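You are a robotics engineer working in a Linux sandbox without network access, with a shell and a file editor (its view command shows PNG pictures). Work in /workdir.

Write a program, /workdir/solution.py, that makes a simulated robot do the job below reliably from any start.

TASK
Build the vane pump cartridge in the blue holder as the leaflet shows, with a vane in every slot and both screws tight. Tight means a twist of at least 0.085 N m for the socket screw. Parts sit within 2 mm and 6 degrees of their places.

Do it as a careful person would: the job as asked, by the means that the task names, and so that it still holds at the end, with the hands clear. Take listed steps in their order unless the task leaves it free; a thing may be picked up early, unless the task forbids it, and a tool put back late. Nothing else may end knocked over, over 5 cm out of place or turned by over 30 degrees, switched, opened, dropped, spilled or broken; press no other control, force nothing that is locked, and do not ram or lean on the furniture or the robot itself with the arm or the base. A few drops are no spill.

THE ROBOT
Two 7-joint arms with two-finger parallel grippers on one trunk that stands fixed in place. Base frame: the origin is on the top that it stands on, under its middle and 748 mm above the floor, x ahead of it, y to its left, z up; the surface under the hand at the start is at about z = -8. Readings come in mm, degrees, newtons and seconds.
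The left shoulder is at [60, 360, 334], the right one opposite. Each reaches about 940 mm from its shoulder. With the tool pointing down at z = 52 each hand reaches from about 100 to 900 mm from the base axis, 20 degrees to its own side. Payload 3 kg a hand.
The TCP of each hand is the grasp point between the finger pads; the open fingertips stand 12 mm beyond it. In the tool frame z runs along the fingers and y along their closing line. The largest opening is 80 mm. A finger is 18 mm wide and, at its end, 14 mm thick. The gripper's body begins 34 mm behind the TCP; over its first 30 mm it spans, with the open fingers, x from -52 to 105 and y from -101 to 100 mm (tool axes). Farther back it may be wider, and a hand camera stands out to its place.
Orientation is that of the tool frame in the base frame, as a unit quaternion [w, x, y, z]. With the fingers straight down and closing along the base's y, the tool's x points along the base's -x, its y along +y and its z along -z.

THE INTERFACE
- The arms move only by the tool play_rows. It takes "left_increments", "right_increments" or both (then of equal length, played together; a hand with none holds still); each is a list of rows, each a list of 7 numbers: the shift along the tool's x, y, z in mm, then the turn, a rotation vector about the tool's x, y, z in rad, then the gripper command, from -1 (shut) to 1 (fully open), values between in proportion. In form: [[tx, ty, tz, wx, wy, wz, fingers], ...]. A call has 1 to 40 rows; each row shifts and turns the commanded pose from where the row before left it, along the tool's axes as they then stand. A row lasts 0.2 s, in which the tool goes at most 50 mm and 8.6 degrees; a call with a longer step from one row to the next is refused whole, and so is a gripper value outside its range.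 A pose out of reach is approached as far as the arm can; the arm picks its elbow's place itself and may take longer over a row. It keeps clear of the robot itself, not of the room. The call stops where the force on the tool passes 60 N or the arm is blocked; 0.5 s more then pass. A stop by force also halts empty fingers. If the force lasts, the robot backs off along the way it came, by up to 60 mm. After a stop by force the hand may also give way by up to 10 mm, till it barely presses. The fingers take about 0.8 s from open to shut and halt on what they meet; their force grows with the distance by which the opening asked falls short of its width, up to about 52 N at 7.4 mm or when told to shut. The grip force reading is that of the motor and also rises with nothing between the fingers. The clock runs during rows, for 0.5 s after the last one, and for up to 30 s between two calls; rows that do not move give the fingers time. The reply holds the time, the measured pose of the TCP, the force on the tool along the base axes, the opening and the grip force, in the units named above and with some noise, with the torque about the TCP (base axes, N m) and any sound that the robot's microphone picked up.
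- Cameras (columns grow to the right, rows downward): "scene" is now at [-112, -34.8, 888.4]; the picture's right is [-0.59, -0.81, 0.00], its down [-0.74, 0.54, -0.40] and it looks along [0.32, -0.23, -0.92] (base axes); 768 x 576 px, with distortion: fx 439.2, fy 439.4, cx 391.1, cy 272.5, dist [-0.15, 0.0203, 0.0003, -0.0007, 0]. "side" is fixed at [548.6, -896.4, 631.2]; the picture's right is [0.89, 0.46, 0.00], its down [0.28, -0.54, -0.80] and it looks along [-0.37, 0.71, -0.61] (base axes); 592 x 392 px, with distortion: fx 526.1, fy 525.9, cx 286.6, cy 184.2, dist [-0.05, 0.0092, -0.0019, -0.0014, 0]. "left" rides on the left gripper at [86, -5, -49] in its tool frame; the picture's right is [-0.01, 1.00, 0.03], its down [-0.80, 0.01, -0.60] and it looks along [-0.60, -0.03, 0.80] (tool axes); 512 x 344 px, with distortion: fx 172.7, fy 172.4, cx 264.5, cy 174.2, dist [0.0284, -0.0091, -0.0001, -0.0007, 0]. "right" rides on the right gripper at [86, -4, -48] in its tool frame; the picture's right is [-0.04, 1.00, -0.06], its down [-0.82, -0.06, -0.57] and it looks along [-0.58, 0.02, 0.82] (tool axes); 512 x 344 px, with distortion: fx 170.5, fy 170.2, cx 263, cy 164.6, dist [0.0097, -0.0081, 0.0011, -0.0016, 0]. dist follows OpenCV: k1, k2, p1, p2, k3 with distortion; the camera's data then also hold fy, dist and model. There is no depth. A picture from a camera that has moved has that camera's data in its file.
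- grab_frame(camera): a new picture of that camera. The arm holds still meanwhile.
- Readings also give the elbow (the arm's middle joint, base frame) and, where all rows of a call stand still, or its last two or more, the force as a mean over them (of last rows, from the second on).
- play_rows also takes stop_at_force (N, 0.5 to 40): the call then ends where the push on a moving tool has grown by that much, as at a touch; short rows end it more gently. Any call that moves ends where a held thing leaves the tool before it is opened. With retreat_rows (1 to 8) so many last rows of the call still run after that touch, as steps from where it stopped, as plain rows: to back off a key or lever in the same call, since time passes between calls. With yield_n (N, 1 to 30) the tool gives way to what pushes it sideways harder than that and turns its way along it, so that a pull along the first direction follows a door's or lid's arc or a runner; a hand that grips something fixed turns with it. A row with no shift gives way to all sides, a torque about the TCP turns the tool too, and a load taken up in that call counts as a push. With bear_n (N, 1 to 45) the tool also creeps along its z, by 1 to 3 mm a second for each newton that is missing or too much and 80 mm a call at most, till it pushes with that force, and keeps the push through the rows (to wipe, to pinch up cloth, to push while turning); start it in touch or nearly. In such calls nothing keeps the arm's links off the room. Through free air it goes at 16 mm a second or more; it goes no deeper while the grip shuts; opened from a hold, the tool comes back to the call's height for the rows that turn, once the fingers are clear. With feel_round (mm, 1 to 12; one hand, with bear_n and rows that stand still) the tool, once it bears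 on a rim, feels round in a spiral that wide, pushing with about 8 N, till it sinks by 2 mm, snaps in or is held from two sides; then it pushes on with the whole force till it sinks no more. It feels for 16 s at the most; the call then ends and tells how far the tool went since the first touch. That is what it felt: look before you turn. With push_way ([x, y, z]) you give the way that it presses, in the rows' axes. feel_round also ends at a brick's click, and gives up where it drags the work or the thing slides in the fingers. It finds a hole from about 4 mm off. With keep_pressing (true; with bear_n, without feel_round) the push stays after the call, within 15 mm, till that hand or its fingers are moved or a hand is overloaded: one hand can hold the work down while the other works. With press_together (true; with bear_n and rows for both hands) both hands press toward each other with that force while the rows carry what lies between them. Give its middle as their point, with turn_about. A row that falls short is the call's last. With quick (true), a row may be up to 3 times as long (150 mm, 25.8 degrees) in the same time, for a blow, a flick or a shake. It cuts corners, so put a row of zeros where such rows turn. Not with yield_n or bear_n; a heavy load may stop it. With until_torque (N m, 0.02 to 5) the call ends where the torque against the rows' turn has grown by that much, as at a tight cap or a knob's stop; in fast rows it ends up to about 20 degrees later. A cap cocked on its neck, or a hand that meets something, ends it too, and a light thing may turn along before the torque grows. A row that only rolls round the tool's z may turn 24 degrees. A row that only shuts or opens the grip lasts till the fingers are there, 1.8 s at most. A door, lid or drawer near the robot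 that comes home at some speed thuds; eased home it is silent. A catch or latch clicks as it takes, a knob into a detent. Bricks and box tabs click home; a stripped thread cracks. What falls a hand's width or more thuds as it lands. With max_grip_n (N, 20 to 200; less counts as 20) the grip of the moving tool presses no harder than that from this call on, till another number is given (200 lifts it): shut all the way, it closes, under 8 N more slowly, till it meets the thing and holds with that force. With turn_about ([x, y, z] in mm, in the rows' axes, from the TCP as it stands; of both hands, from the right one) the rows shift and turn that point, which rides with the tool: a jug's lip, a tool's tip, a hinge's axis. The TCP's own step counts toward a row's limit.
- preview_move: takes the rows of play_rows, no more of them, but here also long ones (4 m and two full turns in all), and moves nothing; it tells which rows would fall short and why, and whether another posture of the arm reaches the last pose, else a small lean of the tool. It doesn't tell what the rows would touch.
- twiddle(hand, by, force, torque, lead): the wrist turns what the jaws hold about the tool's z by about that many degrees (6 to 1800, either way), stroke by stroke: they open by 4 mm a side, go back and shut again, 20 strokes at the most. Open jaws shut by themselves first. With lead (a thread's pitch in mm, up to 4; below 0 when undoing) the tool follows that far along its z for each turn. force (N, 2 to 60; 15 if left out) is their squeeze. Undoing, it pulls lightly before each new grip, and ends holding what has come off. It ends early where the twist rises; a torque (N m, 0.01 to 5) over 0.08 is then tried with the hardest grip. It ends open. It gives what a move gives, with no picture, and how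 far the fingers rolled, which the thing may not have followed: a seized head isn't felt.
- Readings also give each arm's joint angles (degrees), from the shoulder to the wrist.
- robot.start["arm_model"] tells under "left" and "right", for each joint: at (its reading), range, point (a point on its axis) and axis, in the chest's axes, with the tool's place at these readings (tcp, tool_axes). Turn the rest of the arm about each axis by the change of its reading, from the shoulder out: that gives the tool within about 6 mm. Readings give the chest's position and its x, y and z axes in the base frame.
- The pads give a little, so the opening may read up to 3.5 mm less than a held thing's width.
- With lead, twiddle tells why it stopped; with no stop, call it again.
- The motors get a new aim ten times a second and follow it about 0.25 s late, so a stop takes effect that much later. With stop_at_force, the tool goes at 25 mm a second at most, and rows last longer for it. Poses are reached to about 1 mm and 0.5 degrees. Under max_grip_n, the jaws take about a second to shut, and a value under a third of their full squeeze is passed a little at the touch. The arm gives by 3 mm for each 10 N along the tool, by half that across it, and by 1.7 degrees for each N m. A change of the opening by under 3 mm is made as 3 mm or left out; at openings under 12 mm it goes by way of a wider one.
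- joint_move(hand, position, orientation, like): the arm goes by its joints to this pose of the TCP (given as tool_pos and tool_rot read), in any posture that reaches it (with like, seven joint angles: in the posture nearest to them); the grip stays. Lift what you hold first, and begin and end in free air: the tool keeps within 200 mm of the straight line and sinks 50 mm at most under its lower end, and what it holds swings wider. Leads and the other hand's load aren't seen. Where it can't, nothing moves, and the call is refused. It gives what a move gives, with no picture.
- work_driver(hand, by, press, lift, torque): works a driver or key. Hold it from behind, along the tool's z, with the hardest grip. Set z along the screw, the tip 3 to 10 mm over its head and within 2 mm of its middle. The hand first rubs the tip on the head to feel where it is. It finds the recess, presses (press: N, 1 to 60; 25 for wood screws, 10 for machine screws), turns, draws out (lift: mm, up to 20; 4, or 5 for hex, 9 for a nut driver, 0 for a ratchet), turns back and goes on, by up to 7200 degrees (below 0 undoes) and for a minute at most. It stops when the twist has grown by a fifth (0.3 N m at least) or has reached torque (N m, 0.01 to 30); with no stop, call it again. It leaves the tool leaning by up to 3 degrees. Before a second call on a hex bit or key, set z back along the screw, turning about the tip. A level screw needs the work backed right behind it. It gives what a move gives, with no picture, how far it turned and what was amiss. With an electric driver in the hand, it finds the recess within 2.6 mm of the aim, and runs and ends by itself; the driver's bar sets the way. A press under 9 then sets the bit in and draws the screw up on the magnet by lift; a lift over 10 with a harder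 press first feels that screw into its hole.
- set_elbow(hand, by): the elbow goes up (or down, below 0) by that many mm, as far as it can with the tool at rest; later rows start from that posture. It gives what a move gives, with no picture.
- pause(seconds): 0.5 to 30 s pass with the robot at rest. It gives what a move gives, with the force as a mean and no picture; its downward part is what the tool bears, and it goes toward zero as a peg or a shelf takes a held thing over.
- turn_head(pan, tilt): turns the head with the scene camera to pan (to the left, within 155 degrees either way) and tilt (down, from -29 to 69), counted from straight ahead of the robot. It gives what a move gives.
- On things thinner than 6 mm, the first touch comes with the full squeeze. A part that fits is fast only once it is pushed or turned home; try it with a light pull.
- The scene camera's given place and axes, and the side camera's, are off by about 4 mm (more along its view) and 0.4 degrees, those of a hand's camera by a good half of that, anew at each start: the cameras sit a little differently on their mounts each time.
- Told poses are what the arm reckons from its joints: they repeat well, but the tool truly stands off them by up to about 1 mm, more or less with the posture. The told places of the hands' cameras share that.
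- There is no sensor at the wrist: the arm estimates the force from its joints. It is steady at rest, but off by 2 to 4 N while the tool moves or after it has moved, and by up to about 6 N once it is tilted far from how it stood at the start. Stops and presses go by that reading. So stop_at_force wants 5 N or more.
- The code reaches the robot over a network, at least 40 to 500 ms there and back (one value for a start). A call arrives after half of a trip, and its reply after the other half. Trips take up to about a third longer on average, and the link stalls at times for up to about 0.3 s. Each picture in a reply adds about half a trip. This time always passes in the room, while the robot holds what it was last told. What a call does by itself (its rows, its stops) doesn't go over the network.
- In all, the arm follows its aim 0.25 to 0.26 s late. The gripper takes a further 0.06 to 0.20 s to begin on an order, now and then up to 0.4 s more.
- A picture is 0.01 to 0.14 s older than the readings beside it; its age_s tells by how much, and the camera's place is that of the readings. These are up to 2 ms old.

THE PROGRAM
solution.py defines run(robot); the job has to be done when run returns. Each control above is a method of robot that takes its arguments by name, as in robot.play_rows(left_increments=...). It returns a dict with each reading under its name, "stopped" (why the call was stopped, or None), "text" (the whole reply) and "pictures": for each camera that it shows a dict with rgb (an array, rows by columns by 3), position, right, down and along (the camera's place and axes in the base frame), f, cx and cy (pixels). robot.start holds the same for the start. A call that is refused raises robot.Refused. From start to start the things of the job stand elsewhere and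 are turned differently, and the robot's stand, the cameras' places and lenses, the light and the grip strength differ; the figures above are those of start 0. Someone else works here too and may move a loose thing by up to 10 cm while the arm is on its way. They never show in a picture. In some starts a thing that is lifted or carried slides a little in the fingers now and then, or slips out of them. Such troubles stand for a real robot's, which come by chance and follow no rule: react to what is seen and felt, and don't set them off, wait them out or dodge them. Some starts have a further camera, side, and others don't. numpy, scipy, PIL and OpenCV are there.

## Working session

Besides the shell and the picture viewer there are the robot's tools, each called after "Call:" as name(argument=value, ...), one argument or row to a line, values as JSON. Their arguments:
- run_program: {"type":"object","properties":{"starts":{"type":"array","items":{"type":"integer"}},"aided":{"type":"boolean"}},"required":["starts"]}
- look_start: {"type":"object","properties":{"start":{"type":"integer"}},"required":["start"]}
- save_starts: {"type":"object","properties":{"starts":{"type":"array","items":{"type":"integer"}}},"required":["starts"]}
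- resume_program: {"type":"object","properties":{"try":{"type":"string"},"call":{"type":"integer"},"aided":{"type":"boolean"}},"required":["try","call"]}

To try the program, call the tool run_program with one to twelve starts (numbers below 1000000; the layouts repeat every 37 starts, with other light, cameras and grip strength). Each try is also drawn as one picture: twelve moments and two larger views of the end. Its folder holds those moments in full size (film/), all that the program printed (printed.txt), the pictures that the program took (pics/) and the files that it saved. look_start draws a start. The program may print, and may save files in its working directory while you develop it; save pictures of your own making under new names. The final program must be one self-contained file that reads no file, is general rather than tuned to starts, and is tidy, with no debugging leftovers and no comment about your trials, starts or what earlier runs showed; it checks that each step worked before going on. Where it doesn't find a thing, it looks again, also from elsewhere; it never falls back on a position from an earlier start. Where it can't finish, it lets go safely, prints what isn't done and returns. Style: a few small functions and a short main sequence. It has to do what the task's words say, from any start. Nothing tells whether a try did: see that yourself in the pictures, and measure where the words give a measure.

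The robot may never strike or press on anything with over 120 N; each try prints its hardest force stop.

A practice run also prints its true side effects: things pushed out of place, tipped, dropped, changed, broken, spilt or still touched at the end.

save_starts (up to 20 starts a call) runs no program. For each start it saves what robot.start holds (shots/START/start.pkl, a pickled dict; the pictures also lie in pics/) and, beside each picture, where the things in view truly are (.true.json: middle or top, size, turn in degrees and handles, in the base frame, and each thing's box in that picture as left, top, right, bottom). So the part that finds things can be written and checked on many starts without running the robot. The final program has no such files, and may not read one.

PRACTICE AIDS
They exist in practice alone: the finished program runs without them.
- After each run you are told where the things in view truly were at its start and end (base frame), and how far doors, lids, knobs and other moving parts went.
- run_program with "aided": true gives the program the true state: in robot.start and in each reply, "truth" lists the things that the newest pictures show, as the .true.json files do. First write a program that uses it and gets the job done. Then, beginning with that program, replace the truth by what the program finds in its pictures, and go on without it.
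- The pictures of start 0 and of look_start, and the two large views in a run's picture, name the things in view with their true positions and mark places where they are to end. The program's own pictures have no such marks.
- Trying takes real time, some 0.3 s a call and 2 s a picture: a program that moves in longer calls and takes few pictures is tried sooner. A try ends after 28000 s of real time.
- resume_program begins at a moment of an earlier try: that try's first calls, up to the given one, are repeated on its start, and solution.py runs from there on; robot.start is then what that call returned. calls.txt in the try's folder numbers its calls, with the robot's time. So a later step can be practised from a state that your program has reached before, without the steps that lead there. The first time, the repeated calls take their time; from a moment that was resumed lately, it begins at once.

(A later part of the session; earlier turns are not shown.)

```bash
cd /workdir; wc -l src/*.py dev/*.py; cat src/a_vision.py src/b_arm.py
```

```text
  301 src/a_vision.py
  153 src/b_arm.py
  159 src/c_bench.py
  126 src/d_find.py
  338 src/e_job.py
   31 dev/c1.py
   85 dev/efit.py
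    5 dev/fc.py
   24 dev/kin.py
   52 dev/lib0.py
   13 dev/mont.py
   36 dev/off.py
   18 dev/ov.py
   22 dev/pfit.py
   14 dev/show.py
   31 dev/sim.py
   12 dev/t1.py
   12 dev/t2.py
   25 dev/t3.py
   18 dev/t4.py
   10 dev/t5.py
    8 dev/t6.py
   16 dev/t7.py
   25 dev/t8.py
    7 dev/t9.py
   82 dev/tail.py
   15 dev/vis.py
    7 dev/vw.py
   19 dev/x1.py
 1664 total
"""Builds the vane pump cartridge in the blue holder.

Units are mm, degrees and newtons. A pose is a 4x4 matrix in the base frame. A thing's frame lies in the middle of
its foot. A hand's frame lies in its TCP, with z up the wrist and x away from its camera.
"""
from collections import namedtuple
from itertools import islice, product

import cv2
import numpy as np
from scipy import fft, ndimage, optimize
from scipy.spatial.transform import Rotation


class Trouble(Exception):
    """A step did not work."""


class Missing(Trouble):
    """A thing is not where it was last seen."""


# ---------------------------------------------------------------- poses

def frame(x=0.0, y=0.0, z=0.0, yaw=0.0, pitch=0.0, roll=0.0):
    pose = np.eye(4)
    pose[:3, :3] = Rotation.from_euler("ZYX", [yaw, pitch, roll], degrees=True).as_matrix()
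    pose[:3, 3] = x, y, z
    return pose


def numbers(pose):
    """The six arguments of frame() that give this pose."""
    return np.r_[pose[:3, 3], Rotation.from_matrix(pose[:3, :3]).as_euler("ZYX", degrees=True)]


def carry(pose, points):
    return np.asarray(points, float) @ pose[:3, :3].T + pose[:3, 3]


def raised(pose, height):
    return frame(z=height) @ pose


def at_height(pose, z):
    return raised(pose, z - pose[2, 3])


def upright(pose):
    return frame(*numbers(pose)[:4])


def distance(pose, other):
    return length((pose - other)[:3, 3])


def wrap(angle, period=360.0):
    return (angle + period / 2) % period - period / 2


def polar(radius, angle):
    return np.stack([radius * np.cos(np.radians(angle)), radius * np.sin(np.radians(angle))], -1)


def unit(vectors):
    return vectors / np.linalg.norm(vectors, axis=-1, keepdims=True)


inverse, length = np.linalg.inv, np.linalg.norm


# ---------------------------------------------------------------- how the things look

# An outline's inside differs from its outside in a picture layer (0 brightness, 1 red minus blue), with a sign.
LIGHT, DARK, EITHER, WARM, BLUE = (0, 1), (0, -1), (0, 0), (1, 1), (1, -1)


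def outline(corners, look, top, foot=None, spacing=2.0):
    """Edge points along a line that has the inside on its left. With a foot, they are the silhouette of a wall.

    Columns: x, y, outward normal (2), foot, top, layer, sign.
    """
    rows = []
    for a, b in zip(np.array(corners[:-1], float), np.array(corners[1:], float)):
        count = max(1, round(length(b - a) / spacing))
        dx, dy = unit(b - a)
        rows += [[*(a + (b - a) * (i + 1) / (count + 1)), dy, -dx, foot or top, top, *look] for i in range(count)]
    return np.array(rows)


def circle(radius, centre=(0, 0)):
    return polar(radius, np.linspace(0, 360, 11 + int(2 * radius))) + centre


def oblong(width, depth, centre=(0, 0)):
    return np.array([[-1, -1], [1, -1], [1, 1], [-1, 1], [-1, -1]]) * [width / 2, depth / 2] + centre


def turned(corners, angle):
    return np.array(corners) @ frame(yaw=angle)[:2, :2].T


SCREW_HOLES, DOWEL_HOLES = polar(24.7, np.array([0, 180])), polar(25.35, np.array([43, 223]))
SLOT_ANGLES = 22.5 + 45 * np.arange(8)
VANE_SEATS = [(x, y) for y in (-18, 18) for x in (-54, -18, 18, 54)]
DOWEL_SEATS, SCREW_SEATS, KEY_SEAT = (-72, -38), (-4, 30), 76


def bolt_holes(z):
    return [outline(circle(radius, centre), DARK, z)
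            for radius, centres in ((3.15, SCREW_HOLES), (2.65, DOWEL_HOLES)) for centre in centres]


def ports(z):
    sweep = np.linspace(-19, 19, 6)
    return [outline(polar(radius, middle + way * sweep), DARK, z)
            for middle in (45, 135, 225, 315) for radius, way in ((17.15, 1), (13.85, -1))]


EDGES = {name: np.vstack(parts) for name, parts in {
    "holder": [outline(oblong(123.9, 95.8), BLUE, 10.8, spacing=3), outline(circle(31.6), DARK, 16.4)[::2],
               outline(circle(37.55), LIGHT, 16.4)[::2]],
    "vane block": [outline(oblong(140, 66), LIGHT, 14, spacing=3),
                   *[outline(oblong(4, 10.8, seat), DARK, 27, 14, 3) for seat in VANE_SEATS]],
    "pin block": [outline(oblong(186, 50), LIGHT, 27, spacing=3),
                  *[outline(circle(3.1, (x, 0)), DARK, 27)[::2] for x in (*DOWEL_SEATS, *SCREW_SEATS, KEY_SEAT)]],
    "port plate": [outline(circle(30), WARM, 13.3, 1.5), outline(circle(7), DARK, 13), *bolt_holes(13), *ports(13)],
    "pressure plate": [outline(circle(30), WARM, 11.2, 1.5), outline(circle(7), DARK, 25), *bolt_holes(10.9),
                       *ports(11)],
    "cam ring": [outline(circle(30), EITHER, 23.2), outline(circle(21) * [0.929, 1.062], DARK, 23),
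                 *bolt_holes(23.2)],
    "rotor": [outline(oblong(9.55, 9.55), DARK, 23),
              *[outline(turned([(18, 1.9), (8.3, 1.9), (8.3, -1.9), (18, -1.9)], a), DARK, 23.2) for a in SLOT_ANGLES],
              *[outline(polar(18.2, a + np.linspace(9, 36, 4)), EITHER, 23.2) for a in SLOT_ANGLES]],
}.items()}

# The turn after which the edges repeat, and a warm and a less warm spot that tell the two half turns apart.
PERIODS = dict.fromkeys(EDGES, 180) | {"rotor": 90}
MARKS = {"holder": [(0, 29.4, 18), (0, -29.4, 18)], "port plate": [(0, -28.3, 13.5), (0, 28.3, 13.5)],
         "pin block": [(KEY_SEAT, 0, 82), (-KEY_SEAT, 0, 82)]}

PAD_FACE = frame(x=-11, yaw=-90, roll=90)  # the plane of the pads' sides that the hand camera sees


def pad_edges(width):
    """The outer and lower edges of both pads, in PAD_FACE."""
    inner, outer = width / 2, width / 2 + 8
    return np.vstack([outline([(-outer, 7), (-outer, -7.6), (-inner, -7.6)], DARK, 0, spacing=1),
                      outline([(inner, -7.6), (outer, -7.6), (outer, 7)], DARK, 0, spacing=1)])


LEAFLET_UP = np.array([0, 0.335, 0.632])  # from the sheet's foot to its top, in sheet widths


# ---------------------------------------------------------------- vision

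class View:
    """A picture with its camera. The camera's frame has x to the right, y down and z along the view."""

    def __init__(self, picture):
        self.camera = np.eye(4)
        self.camera[:3] = np.transpose([picture[key] for key in ("right", "down", "along", "position")])
        self.focal = np.array([picture["f"], picture.get("fy", picture["f"])])
        self.middle = np.array([picture["cx"], picture["cy"]])
        self.distortion = picture.get("dist", np.zeros(5))
        rgb = picture["rgb"].astype(np.float32)
        self.size = np.array(rgb.shape[1::-1])
        plain = np.ptp(rgb, axis=2) < 0.3 * rgb.max(2)
        rgb /= np.median(rgb[plain], axis=0)
        self.layers = np.array([rgb.mean(2), rgb[..., 0] - rgb[..., 2]])

    def project(self, points, camera=None):
        local = carry(inverse(self.camera if camera is None else camera), points)
        x, y = np.moveaxis(np.clip(local[..., :2] / np.maximum(local[..., 2:], 1), -5, 5), -1, 0)
        k1, k2, p1, p2, k3 = self.distortion
        r2 = np.minimum(x * x + y * y, 3)
        gain = 1 + r2 * (k1 + r2 * (k2 + r2 * k3))
        bent = [x * gain + 2 * p1 * x * y + p2 * (r2 + 2 * x * x), y * gain + 2 * p2 * x * y + p1 * (r2 + 2 * y * y)]
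        return np.stack(bent, -1) * self.focal + self.middle

    def shows(self, pixels):
        return ((pixels > 3) & (pixels < self.size - 4)).all(-1)


def sample(image, pixels):
    return ndimage.map_coordinates(image, [pixels[..., 1], pixels[..., 0]], order=1, mode="nearest")


def sweep(view, name, guess, half, step, turn=180, allowed=None):
    """Tries every place within `half` and every turn within `turn` of a guess. Gives the best score and pose."""
    edges, centre, turn = EDGES[name], guess[:3, 3], min(turn, PERIODS[name] / 2)
    level = np.median(edges[:, 5])
    edges = edges[(edges[:, 4] < level + 7) & (edges[:, 5] > level - 7)]
    size = fft.next_fast_len(int(2 * (half + abs(edges[:, :2]).max()) / step))
    offsets = (np.arange(size) - size // 2) * step
    grid = np.stack(np.meshgrid(offsets, offsets, [level], indexing="ij"), -1)[:, :, 0] + centre
    pixels = view.project(grid)
    slopes = []
    for layer in view.layers:
        flat = sample(layer, pixels)
        slope = ndimage.gaussian_filter(flat, 0.9, (1, 0)) + 1j * ndimage.gaussian_filter(flat, 0.9, (0, 1))
        slopes.append((view.shows(pixels) * slope / (abs(slope) + 0.04)).astype(np.complex64))
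    spectra = fft.fft2([*slopes, slopes[0] ** 2 / (abs(slopes[0]) + 1e-6)])
    inside = (abs(grid - centre)[..., :2] <= half).all(-1) & (True if allowed is None else allowed(grid))
    kinds, signs = np.where(edges[:, 7] == 0, 2, edges[:, 6]).astype(int), edges[:, 7]
    best = 0.0, guess
    for yaw in numbers(guess)[3] + np.arange(-turn, turn, np.degrees(1.3 * step / abs(edges[:, :2]).max())):
        cells = np.round(turned(edges[:, :2], yaw) / step).astype(int)
        normals = turned(edges[:, 2:4], yaw) @ [1, 1j]
        kernel = np.zeros_like(spectra)
        np.add.at(kernel, (kinds, *cells.T), np.where(signs == 0, normals ** 2, -signs * normals))
        scores = inside * fft.ifft2((spectra * fft.fft2(kernel).conj()).sum(0)).real / len(edges)
        if scores.max() > best[0]:
            best = scores.max(), frame(*grid.reshape(-1, 3)[scores.argmax(), :2], centre[2], yaw)
    return best


def right_way_round(view, name, pose):
    if name not in MARKS:
        return pose
    warm, other = sample(ndimage.gaussian_filter(view.layers[1], 1), view.project(carry(pose, MARKS[name])))
    return pose if warm > other else pose @ frame(yaw=180)


def match_edges(view, camera, edges, pose, reach):
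    """Looks across each edge point, `reach` pixels to each side. Gives points, normals, pixels found, weights."""
    eye = carry(inverse(pose), camera[:3, 3])
    facing = ((eye[:2] - edges[:, :2]) * edges[:, 2:4]).sum(1) > 0
    points = np.c_[edges[:, :2], np.where(facing, edges[:, 4], edges[:, 5])]
    pixels = view.project(carry(pose, points), camera)
    along = unit(view.project(carry(pose, points + 0.1 * edges[:, [3, 2, 2]] * [-1, 1, 0]), camera) - pixels + 1e-9)
    normals = along[:, ::-1] * [-1, 1]
    steps = np.arange(-reach - 2, reach + 2.01, 0.125)
    across = pixels[:, None] + steps[:, None] * normals[:, None]
    profiles = [sum(sample(layer, across + shift * along[:, None]) for shift in (-0.8, 0, 0.8)) / 3
                for layer in view.layers]
    fall = -8 * ndimage.gaussian_filter1d(np.where(edges[:, 6:7], *profiles[::-1]), 4, order=1, mode="nearest")
    fall = np.where(edges[:, 7:] == 0, abs(fall), fall * edges[:, 7:])
    peaks = (fall == ndimage.maximum_filter1d(fall, 3)) * (abs(steps) <= reach) * np.maximum(fall, 0)
    best = (peaks * np.exp(-0.5 * (steps / reach) ** 2)).argmax(1)
    strength = peaks[np.arange(len(best)), best] * view.shows(pixels)
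    return points, normals, pixels + steps[best, None] * normals, strength / (strength + 0.04)


def adjust(sights, stiffness, reaches):
    """Finds the values for which sights(values), a list of (view, camera, edges, pose), fits the pictures best.

    Each value is drawn toward zero by its stiffness. Also gives the support: how well the edges in view were found,
    from 0 to 1, in the worse of the thing's two directions.
    """
    def misses(state):
        values, swell = state[:-6], state[-6:]  # blur lets each kind of outline swell by its own amount
        return np.concatenate([stiffness * values, swell] + [
            weights * (((view.project(carry(pose, points), camera) - found) * normals).sum(1)
                       + swell[(3 * edges[:, 6] + edges[:, 7] + 1).astype(int)])
            for (view, camera, edges, pose), (points, normals, found, weights) in zip(sights(values), matches)])

    best = np.zeros(len(stiffness) + 6)
    for reach in reaches:
        seen = sights(best[:-6])
        matches = [match_edges(*sight, reach) for sight in seen]
        best = optimize.least_squares(misses, best, loss="soft_l1", f_scale=reach / 8).x
    facing = np.vstack([edges[:, 2:4] ** 2 for _, _, edges, _ in seen])
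    shown = np.concatenate([sight[0].shows(match[2]) for sight, match in zip(seen, matches)])
    found = np.concatenate([match[3] for match in matches])
    return best[:-6], min(found @ facing / np.maximum(shown @ facing, 0.3 * facing.sum(0)))


def fit(view, edges, pose, free=(0, 1, 3), reaches=(4, 2, 1.5)):
    """Fits the `free` ones of a pose's six numbers to a picture. Gives the pose and the edges' support."""
    def changed(values):
        return pose @ frame(*values @ np.eye(6)[list(free)])

    best, support = adjust(lambda values: [(view, view.camera, edges, changed(values))], [0.02] * len(free), reaches)
    return changed(best), support


def find_leaflet(view, table):
    """Matches the sheet's pattern of drawings. Gives the pose of the middle of its foot, and points all over it."""
    u, v = np.mgrid[-0.56:0.57:0.04, -0.06:1.1:0.055].reshape(2, -1)
    drawings = [(-0.36, 0.755, 1), (-0.243, 0.165, 1), (0.24, 0.15, 1), (-0.36, 0.43, 0.6),
                *product((-0.12, 0.12, 0.36), (0.43, 0.72), (0.55,))]
    ink = sum(dark * np.exp(-((u - a) ** 2 / 0.01 + (v - b) ** 2 / 0.012) ** 2) for a, b, dark in drawings)
    pattern = np.where((abs(u) < 0.5) & (abs(v - 0.5) < 0.5), 1 - ink, 0.6)
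    sheet = np.outer(u, [1, 0, 0]) + np.outer(v, LEAFLET_UP)
    image = ndimage.gaussian_filter(view.layers[0], 2.5)

    def mismatch(trials):
        x, y, yaw, width = trials[..., None]
        flat = x + 1j * y + width * (sheet[:, :2] @ [1, 1j]) * np.exp(1j * np.radians(yaw))
        seen = sample(image, view.project(np.stack([flat.real, flat.imag, table + width * sheet[:, 2]], -1)))
        return -unit(seen - seen.mean(-1, keepdims=True) + 1e-9) @ unit(pattern - pattern.mean())

    for seed in range(6):
        best = optimize.differential_evolution(mismatch, [(250, 750), (-400, 400), (-135, 0), (370, 460)],
                                               strategy="rand1bin", popsize=40, maxiter=150, tol=1e-3, seed=seed,
                                               polish=False, vectorized=True, updating="deferred")
        if best.fun < -0.65:
            foot = frame(*best.x[:2], table, best.x[2])
            return foot, carry(foot, best.x[3] * sheet[(abs(u) < 0.54) & (abs(v - 0.52) < 0.54)])
    return None, sheet[:0]


# ---------------------------------------------------------------- arms

TOOL = frame(pitch=180)  # the tool frame of the interface, in the hand's frame


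class Arm:
    """One arm with its hand and camera. With the wrist flipped, it reaches in close to its own base."""

    def __init__(self, robot, name):
        self.robot, self.name = robot, name
        self.side = 1 if name == "right" else -1
        self.shoulder = np.add(robot.start["arm_model"][name]["point"][1], robot.start["chest position"])
        self.ready = frame(380, -300, 400) if name == "right" else frame(250, 90, 400)
        self.opening, self.flipped, self.parked = 80.0, False, False
        self.load, self.hold = None, 0.0
        self.correction = np.eye(4)
        self.note(robot.start)
        self.mount = inverse(self.pose) @ View(robot.start["pictures"][name]).camera

    def note(self, reply):
        """Takes the readings from a reply, and sees that the load is still held."""
        self.pose = frame(*reply[self.name + "_tool_pos"])
        self.pose[:3, :3] = Rotation.from_quat(np.roll(reply[self.name + "_tool_rot"], -1)).as_matrix() @ TOOL[:3, :3]
        self.width, self.joints = reply[self.name + "_width"], reply[self.name + "_joint angles"]
        if self.load and (self.width < 0.5 * self.hold or "left the tool" in str(reply.get("stopped"))):
            thing, self.load = self.load, None
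            thing.seat, thing.parent, thing.fallen = upright(thing.pose), None, True
            raise Trouble(f"the {thing.kind} slipped out of the fingers")
        return reply

    def rows(self, path, step, turn):
        rows, here = [], self.pose
        for goal in path:
            change = inverse(here @ TOOL) @ goal @ TOOL
            shift, twist = change[:3, 3], Rotation.from_matrix(change[:3, :3]).as_rotvec()
            count = int(max(length(shift) / step, np.degrees(length(twist)) / turn)) + 1
            rows += [[*Rotation.from_rotvec(-twist * i / count).apply(shift / count), *(twist / count),
                      min(self.opening / 40 - 1, 1)] for i in range(count)]
            here = goal
        return np.array(rows).tolist()

    def reaches(self, path):
        rows = self.rows(path[::-1 - len(path) // 36][::-1], 1000, 90)
        return "every row is in reach" in self.robot.preview_move(**{self.name + "_increments": rows})["text"]

    def move(self, *path, step=35.0, **options):
        """Goes through the poses. Tells whether it got through without a stop."""
        rows = self.rows(path, step, 8.4)
        for first in range(0, len(rows), 40):
            reply = self.note(self.robot.play_rows(**{self.name + "_increments": rows[first:first + 40]}, **options))
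            if reply["stopped"]:
                return False
        return True

    def touch(self, pose, force=8):
        """Goes slowly toward a pose. Tells whether it met something."""
        return not self.move(pose, step=4, stop_at_force=force)

    def press(self, force, **options):
        self.move(*[self.pose] * 6, bear_n=force, **options)

    def settle(self, pose, within, below=0.0):
        """Nudges the hand till the point so far below its TCP stands right. The joints stick, so it takes tries."""
        for _ in range(6):
            miss = carry(pose - self.pose, [0, 0, -below])
            if length(miss[:2]) < within and abs(miss[2]) < max(within, 0.8):
                return
            self.move(frame(*0.8 * miss) @ self.pose)
            within *= 1.15

    def set_fingers(self, opening):
        self.opening = opening
        self.move(*[self.pose] * 3)

    def grasp(self, thing, width):
        self.set_fingers(0)
        if not width - 2.2 < self.width < width + 1:
            found = self.width
            self.set_fingers(max(found, width) + 12)
            raise Missing(f"the fingers closed to {found} mm on the {thing.kind}")
        seat = inverse(self.pose) @ thing.pose
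        seat[1, 3] = 0
        self.load, self.hold, thing.parent, thing.seat = thing, self.width, self, seat

    def release(self, parent, seat):
        thing, self.load = self.load, None
        thing.parent, thing.seat = parent, seat
        self.set_fingers(self.hold + 11)

    def look(self):
        view = View(self.robot.grab_frame(camera=self.name)["pictures"][self.name])
        view.hand, view.width = view.camera @ inverse(self.mount), self.width
        view.camera = view.camera @ self.correction
        return view

    def bearing(self, pose, flipped):
        """A pose as seen from the shoulder: azimuth, radius, height, the hand's roll, pitch and lean."""
        x, y, z, yaw, pitch, lean = numbers(frame(*-self.shoulder[:2]) @ pose)
        azimuth, middle = np.degrees(np.arctan2(y, x)), 180 if flipped else 55
        return np.array([azimuth, np.hypot(x, y), z, wrap(self.side * (yaw - azimuth) - middle), pitch, lean])

    def at(self, azimuth, radius, z, roll, pitch=0.0, lean=0.0):
        yaw = azimuth + self.side * (roll + (180 if self.flipped else 55))
        return frame(*(self.shoulder[:2] + polar(radius, azimuth)), z, yaw, pitch, lean)

    def slack(self, pose, flipped):
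        """How far a pose lies within the arm's reach, in mm or degrees."""
        azimuth, radius, z, roll = self.bearing(pose @ frame(z=207), flipped)[:4]
        span = np.hypot(radius + (60 if flipped else -80), z - self.shoulder[2])
        headroom = 572 - z - 0.86 * radius if flipped else np.inf
        return min(span - 200, 712 - span, 135 - abs(roll), 150 - abs(azimuth), headroom)

    def path(self, corners):
        """The poses of a path that goes round the shoulder from bearing to bearing."""
        path = []
        for a, b in zip(corners, corners[1:]):
            azimuth, radius, z, roll, pitch, lean = b - a
            way = length([np.radians(azimuth) * max(a[1], b[1]), radius, z])
            count = int(np.ceil(max(way / 33, length([azimuth + self.side * roll, pitch, lean]) / 7.8) - 0.02))
            path += [self.at(*(a + (b - a) * (i + 1) / count)) for i in range(count)]
        return path

    def take_posture(self, pose, like):
        orientation = np.roll(Rotation.from_matrix((pose @ TOOL)[:3, :3]).as_quat(), 1)
        self.note(self.robot.joint_move(hand=self.name, position=pose[:3, 3].tolist(),
                                        orientation=orientation.tolist(), like=like))

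    def flip_pose(self):
        return self.at(-100, 230, 150, -90) if self.flipped else self.at(-100, 340, 200, 35)

    def flip(self):
        """Flips the wrist over, beside the robot. The hand has to stand at flip_pose()."""
        self.flipped = not self.flipped
        self.take_posture(self.flip_pose(), [-112, 0, 0, 158, -145, -20, 45] if self.flipped
                          else [-100, -20, 0, 165, 0, 40, -90])

    def unwind(self):
        """Undoes the twist that the upper arm gathers over many moves. The hand has to stand at its ready pose."""
        if abs(self.joints[2]) > 35:
            self.take_posture(self.ready, [10, -45, 0, 146, 0, 77, 10] if self.side > 0
                              else [55, -42, 0, 146, 0, 76, 55])

    def park(self):
        """Lifts the hand out of the way of the other arm and of the scene camera."""
        over = [at_height(self.ready, 620)] if self.side < 0 else []
        self.move(at_height(self.pose, max(400, self.pose[2, 3])), *over, frame(330, -330 * self.side, 620), step=48)
        self.parked = True

    def unpark(self):
        self.move(at_height(self.ready, 620), self.ready, step=48)
        self.parked = False
```

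```bash
cd /workdir; cat src/c_bench.py src/d_find.py
```

```text
# ---------------------------------------------------------------- the bench

def patch(width, depth, z, spacing=10):
    """Points all over a level oblong."""
    return np.array([(x, y, z) for x in np.linspace(-width / 2, width / 2, int(width / spacing) + 2)
                     for y in np.linspace(-depth / 2, depth / 2, int(depth / spacing) + 2)])


def drum(radius, *heights):
    return np.array([(x, y, z) for z in heights for x, y in circle(radius)[::2 if radius < 40 else 4]])


SHAPES = {name: np.vstack(parts) for name, parts in {
    "holder": [patch(124, 96, 12), patch(112, 84, 16, 200), drum(38, 17), drum(32, 17), drum(5.5, 40, 56),
               drum(3, 23) + [0, 29.4, 0]],
    "vane block": [patch(140, 66, 14)], "pin block": [patch(186, 50, 27)],
    "port plate": [drum(30, 0, 14), drum(20, 14)], "pressure plate": [drum(30, 0, 12), drum(12, 26)],
    "cam ring": [drum(30, 0, 24), drum(22, 24)], "rotor": [drum(18.5, 0, 24), drum(9, 24)],
    "vane": [patch(10, 3, 0), patch(10, 3, 23.5)], "dowel": [drum(2.5, 0, 15, 30, 46)],
    "screw": [drum(3, 0, 20), drum(5, 51)], "key": [drum(3, 0, 30), patch(72, 17, 84)],
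}.items()}

MAST = np.vstack([drum(55, 20, 55), patch(190, 70, 95) - [25, 0, 0], patch(190, 70, 110) - [25, 0, 0],
                  *[patch(44, 44, z, 30) - [0.23 * (z - 105), 0, 0] for z in range(110, 500, 25)]])
ARM_BASE = np.vstack([drum(99, *range(20, 300, 40)), drum(125, 330)])


class Thing:
    """Something on the bench. Its seat is its pose on its parent (a thing or an arm), or on the table."""

    def __init__(self, kind, seat, parent=None):
        self.kind, self.seat, self.parent, self.fallen = kind, seat, parent, False

    @property
    def pose(self):
        return self.parent.pose @ self.seat if self.parent else self.seat

    @property
    def points(self):
        return carry(self.pose, SHAPES[self.kind])


def hand_boxes(opening, other_opening, load=None):
    """Boxes round one half of a hand that moves between two openings, and round its load: lowest, highest x, y, z."""
    near, far = sorted((opening / 2, other_opening / 2))
    boxes = [[-9, near, -12, 9, far + 14, 10], [-11, near, 10, 11, far + 25, 34], [-32, -1, 34, 32, 104, 135],
             [30, -1, 42, 53, 18, 88], [-120, -1, 42, -30, 22, 105], [-48, -1, 135, 48, 48, 265]]
    if load:
        points = carry(load.seat, SHAPES[load.kind])
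        boxes.append([*points.min(0), *points.max(0)])
    return np.array(boxes)[:, None]


def clearance(pose, boxes, points):
    """The least gap between the hand and the points."""
    local = carry(inverse(pose), points)
    local[:, 1] = abs(local[:, 1])
    local = local[(local[:, 1] < 135) & (abs(local[:, 0] + 33) < 117) & (local[:, 2] > boxes[..., 2].min() - 30)]
    return np.maximum(boxes[..., :3] - local, local - boxes[..., 3:]).max(-1).min(initial=30)


class Bench:
    """The robot and what it knows of the things before it."""

    def __init__(self, robot):
        self.robot = robot
        self.left, self.right = Arm(robot, "left"), Arm(robot, "right")
        self.things, self.dead_ends = {}, []
        self.leaflet_foot, self.leaflet = None, np.zeros((0, 3))
        self.table, self.scene_error = -5.0, np.zeros(3)

    def other(self, arm):
        return self.left if arm is self.right else self.right

    def obstacles(self, *without):
        bases = [ARM_BASE + arm.shoulder * [1, 1, 0] for arm in (self.left, self.right)]
        things = [thing.points for thing in self.things.values() if thing not in without and not thing.fallen]
        return np.vstack([self.leaflet, MAST, *bases, *things])

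    def strain(self, arm, flipped, poses, boxes, points):
        """How near the limits of reach and the obstacles these poses lie; infinite if beyond."""
        slack = min(arm.slack(pose, flipped) for pose in poses)
        if slack < 0 or any(posture == (arm, flipped) and distance(pose, end) < 10 and length((pose - end)[:3, :3]) < 0.3
                            for posture, end in self.dead_ends for pose in poses):
            return np.inf
        gap = min(clearance(pose, boxes, points) for pose in poses)
        return 6 * np.exp(-slack / 20) + 6 * np.exp(-gap / 4) if gap > 0 else np.inf

    def give_up(self, arm, goal):
        """Notes that the arm does not get to a pose, so that the next plan avoids it."""
        self.dead_ends.append(((arm, arm.flipped), goal))
        raise Trouble(f"the {arm.name} hand finds no way to {goal[:3, 3].round()}")

    def routes(self, arm, goal):
        """Paths to the goal that keep off the obstacles: over them if it can be, else with random detours."""
        points = self.obstacles(arm.load)
        boxes = hand_boxes(arm.width, arm.width if arm.load else arm.opening, arm.load)

        def gap(pose):
            return min(clearance(pose, boxes, points), arm.slack(pose, arm.flipped) + 25)

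        ends = np.array([arm.bearing(pose, arm.flipped) for pose in (arm.pose, goal)])
        first, last, chance = gap(arm.pose), gap(goal), np.random.default_rng(0)
        for trial in range(500):
            corners = ends[[0, 0, 1, 1]]
            corners[1:3, 2] = ends[:, 2].max() + 20 * (trial % 8)
            if trial >= 8:
                corners[1:3] = (corners[1:3] + ends) / 2 + chance.normal(size=(2, 6)) * [10, 60, 40, 25, 0, 0]
                corners[:, 2] = np.maximum(corners[:, 2], ends[:, 2].min())
            path = arm.path(corners) + [goal]
            steps = np.arange(len(path))
            wanted = np.minimum(np.minimum(first + steps, last + steps[::-1] - 1) - 2, 18 - trial / 35)
            if all(gap(pose) > least for pose, least in zip(path, wanted)):
                yield path

    def travel(self, arm, goal):
        """Goes round the obstacles to a pose in free air."""
        path = next(filter(arm.reaches, islice(self.routes(arm, goal), 12)), None)
        if path is None:
            self.give_up(arm, goal)
        if not arm.move(*path) or distance(goal, arm.pose) > 15:
            raise Missing(f"the {arm.name} hand was stopped on its way to {goal[:3, 3].round()}")
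        shoulder, twist = np.sin(np.radians(arm.joints[1:3]))
        if abs(shoulder * twist) > 0.25 and not arm.flipped:
            arm.note(self.robot.set_elbow(hand=arm.name, by=200))
        arm.settle(goal, 4)

    def put_away(self, arm):
        if not arm.parked:
            self.engage(arm, False)
            self.travel(arm, arm.ready)
            arm.unwind()
            arm.park()

    def engage(self, arm, flipped):
        """Makes this arm, in this posture, the one at work."""
        if arm.parked:
            self.put_away(self.other(arm))
            arm.unpark()
        if arm.flipped != flipped:
            self.travel(arm, arm.flip_pose())
            arm.flip()

    def postures(self):
        """Each arm and posture, with the cost of changing to it."""
        return [(arm, flipped, 0.8 * arm.parked + 0.8 * (arm.flipped != flipped) + flipped)
                for arm, flipped in ((self.left, False), (self.right, False), (self.right, True))]

    def look_at(self, arm, above):
        """Takes a picture from near a pose, with the camera as nearly over the TCP's place as there is room."""
        boxes = hand_boxes(arm.width, arm.width if arm.load else arm.opening, arm.load)
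        points = self.obstacles(arm.load)
        ahead = upright(above)[:3, 0]
        shift = min((0, 12, 24, 35, 46),
                    key=lambda x: self.strain(arm, arm.flipped, [frame(*x * ahead) @ above], boxes, points) - x / 12)
        self.travel(arm, frame(*shift * ahead) @ above)
        return arm.look()


# ---------------------------------------------------------------- finding things

SURE = {"holder": 0.33, "vane block": 0.52, "pin block": 0.52, "port plate": 0.52, "pressure plate": 0.52,
        "cam ring": 0.42, "rotor": 0.42}  # the score from which a thing counts as found in an overview


def overviews(bench):
    """Pictures of the table from ever more places: first by the head, then by the right hand."""
    for arm in (bench.left, bench.right):
        bench.put_away(arm)
    for pan in (0, -35, 35):
        bench.robot.turn_head(pan=pan, tilt=69)
        view = View(bench.robot.grab_frame(camera="scene")["pictures"]["scene"])
        view.camera[:3, 3] += bench.scene_error
        yield view
    if len(bench.leaflet):
        bench.engage(bench.right, False)
        for azimuth, roll in ((-90, 35), (-20, 35), (58, -20), (62, 65)):
            bench.travel(bench.right, bench.right.at(azimuth, 350, 340, roll))
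            yield bench.right.look()


def survey(bench, names, thorough=False):
    """Finds roughly where the named things stand on the table. Looks on till it is sure of them all."""
    things, scores = bench.things, dict.fromkeys(names, 0.0)

    def allowed(grid):
        x, y, _ = np.moveaxis(carry(inverse(bench.leaflet_foot), grid), -1, 0)
        free = (y < 0) | (abs(x) > 210 + y / 4)
        if name.endswith("block"):
            free &= length(grid - things["holder"].pose[:3, 3], axis=-1) < 420
        for other in EDGES:
            if other != name and scores.get(other, 1) > SURE[other] and not things[other].fallen:
                outside = abs(carry(inverse(things[other].pose), grid)) > abs(SHAPES[other]).max(0) + 5
                free &= outside[..., :2].any(-1)
        return free

    for view in overviews(bench):
        if not len(bench.leaflet):
            bench.leaflet_foot, bench.leaflet = find_leaflet(view, bench.table)
        for name in names * bool(len(bench.leaflet)):
            score, pose = sweep(view, name, frame(250, -60, bench.table), 460, 2, allowed=allowed)
            if score > scores[name] and (scores[name] < SURE[name] or thorough):
                scores[name] = score
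                things.setdefault(name, Thing(name, pose)).seat = right_way_round(view, name, pose)
        print('survey', {name[:5]: (round(float(scores[name]), 2), *numbers(things[name].seat)[[0, 1, 3]].astype(int).tolist()) for name in names if name in things})  # DEV
        if all(scores[name] > SURE[name] for name in names) and not thorough:
            return
    if not all(scores.values()):
        raise Trouble("the things on the table were not found")


def find_everything(bench):
    bench.right.park()
    bench.left.park()
    survey(bench, list(EDGES))
    things = bench.things
    for i, (x, y) in enumerate(VANE_SEATS):
        things[f"vane {i + 1}"] = Thing("vane", frame(x, y, 5, 90), things["vane block"])
    for i in range(2):
        things[f"dowel {i + 1}"] = Thing("dowel", frame(DOWEL_SEATS[i], 0, 5), things["pin block"])
        things[f"screw {i + 1}"] = Thing("screw", frame(SCREW_SEATS[i], 0, 5), things["pin block"])
    things["key"] = Thing("key", frame(KEY_SEAT, 0, 5, 90), things["pin block"])
    for arm in (bench.left, bench.right):
        calibrate(bench, arm)


def locate(view, name, guess, half=25, free=(0, 1, 3)):
    """Finds a thing closely, near a guess."""
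    score, pose = sweep(view, name, guess, half, 1.0, 14 if name.endswith("block") else 180)
    pose, support = fit(view, EDGES[name], pose, free, (5, 3, 2, 1.5))
    print(' locate', name, round(score, 2), round(support, 2), 'moved', numbers(inverse(guess) @ pose)[:4])  # DEV
    if support < 0.4:
        raise Missing(f"the {name} is not where it was")
    return pose if name.endswith("block") else right_way_round(view, name, pose)


def refresh(view, thing):
    """Corrects the pose of a thing that is known closely. Gives its support."""
    pose, support = fit(view, EDGES[thing.kind], thing.pose, reaches=(4, 2, 1.5))
    print(' mark', thing.kind, round(support, 2), numbers(inverse(thing.pose) @ pose)[[0, 1, 3]])  # DEV
    if support > 0.35:
        thing.seat = inverse(thing.parent.pose) @ pose if thing.parent else pose
    return support


def which_plate(view, pose):
    """Tells the two plates apart by the height of the bore's rim."""
    flat, hubbed = (match_edges(view, view.camera, outline(circle(7), DARK, z), pose, 1.5)[3].mean() for z in (13, 25))
    print(' bore', round(flat, 2), round(hubbed, 2))  # DEV
    return "port plate" if flat > hubbed else "pressure plate"


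def calibrate(bench, arm):
    """Finds how a hand's camera truly sits, and the table's height, from pictures of the pads and the holder."""
    holder, points = bench.things["holder"], bench.obstacles()
    centre = holder.pose[:3, 3].copy()
    choices = [(flipped, [frame(*centre, yaw) @ frame(x, 0, z) for x, z in ((45, 160), (20, 86), (65, 86))])
               for yaw in range(0, 360, 15) for flipped in {False, arm is bench.right}]
    flipped, poses = min(choices, key=lambda choice: 3 * choice[0] + bench.strain(arm, *choice, hand_boxes(0, 80), points))
    bench.engage(arm, flipped)
    views = []
    for pose, arm.opening in zip(poses, (0, 40, 80)):
        bench.travel(arm, pose)
        arm.set_fingers(arm.opening)
        views.append(arm.look())
    guess = locate(views[1], "holder", holder.pose, 35, (0, 1, 2, 3))

    def sights(values):
        return [(view, view.camera @ frame(*values[4:]), *sight) for view in views for sight in
                ((EDGES["holder"], guess @ frame(*values[:4])), (pad_edges(view.width), view.hand @ PAD_FACE))]

    values, support = adjust(sights, [0.01] * 7 + [2] * 3, (14, 10, 6, 3, 1.5))
    holder.seat, arm.correction = guess @ frame(*values[:4]), frame(*values[4:])
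    print('calib', arm.name, flipped, numbers(holder.seat)[:4], values[4:], round(support, 2))  # DEV
    if support < 0.4:
        raise Trouble(f"the {arm.name} camera does not see the holder clearly")
    shift = holder.seat[:3, 3] - centre
    bench.table = holder.seat[2, 3]
    bench.scene_error += shift
    bench.leaflet += shift
    for thing in bench.things.values():
        if not thing.parent and thing is not holder:
            thing.seat = frame(*shift) @ thing.seat
```

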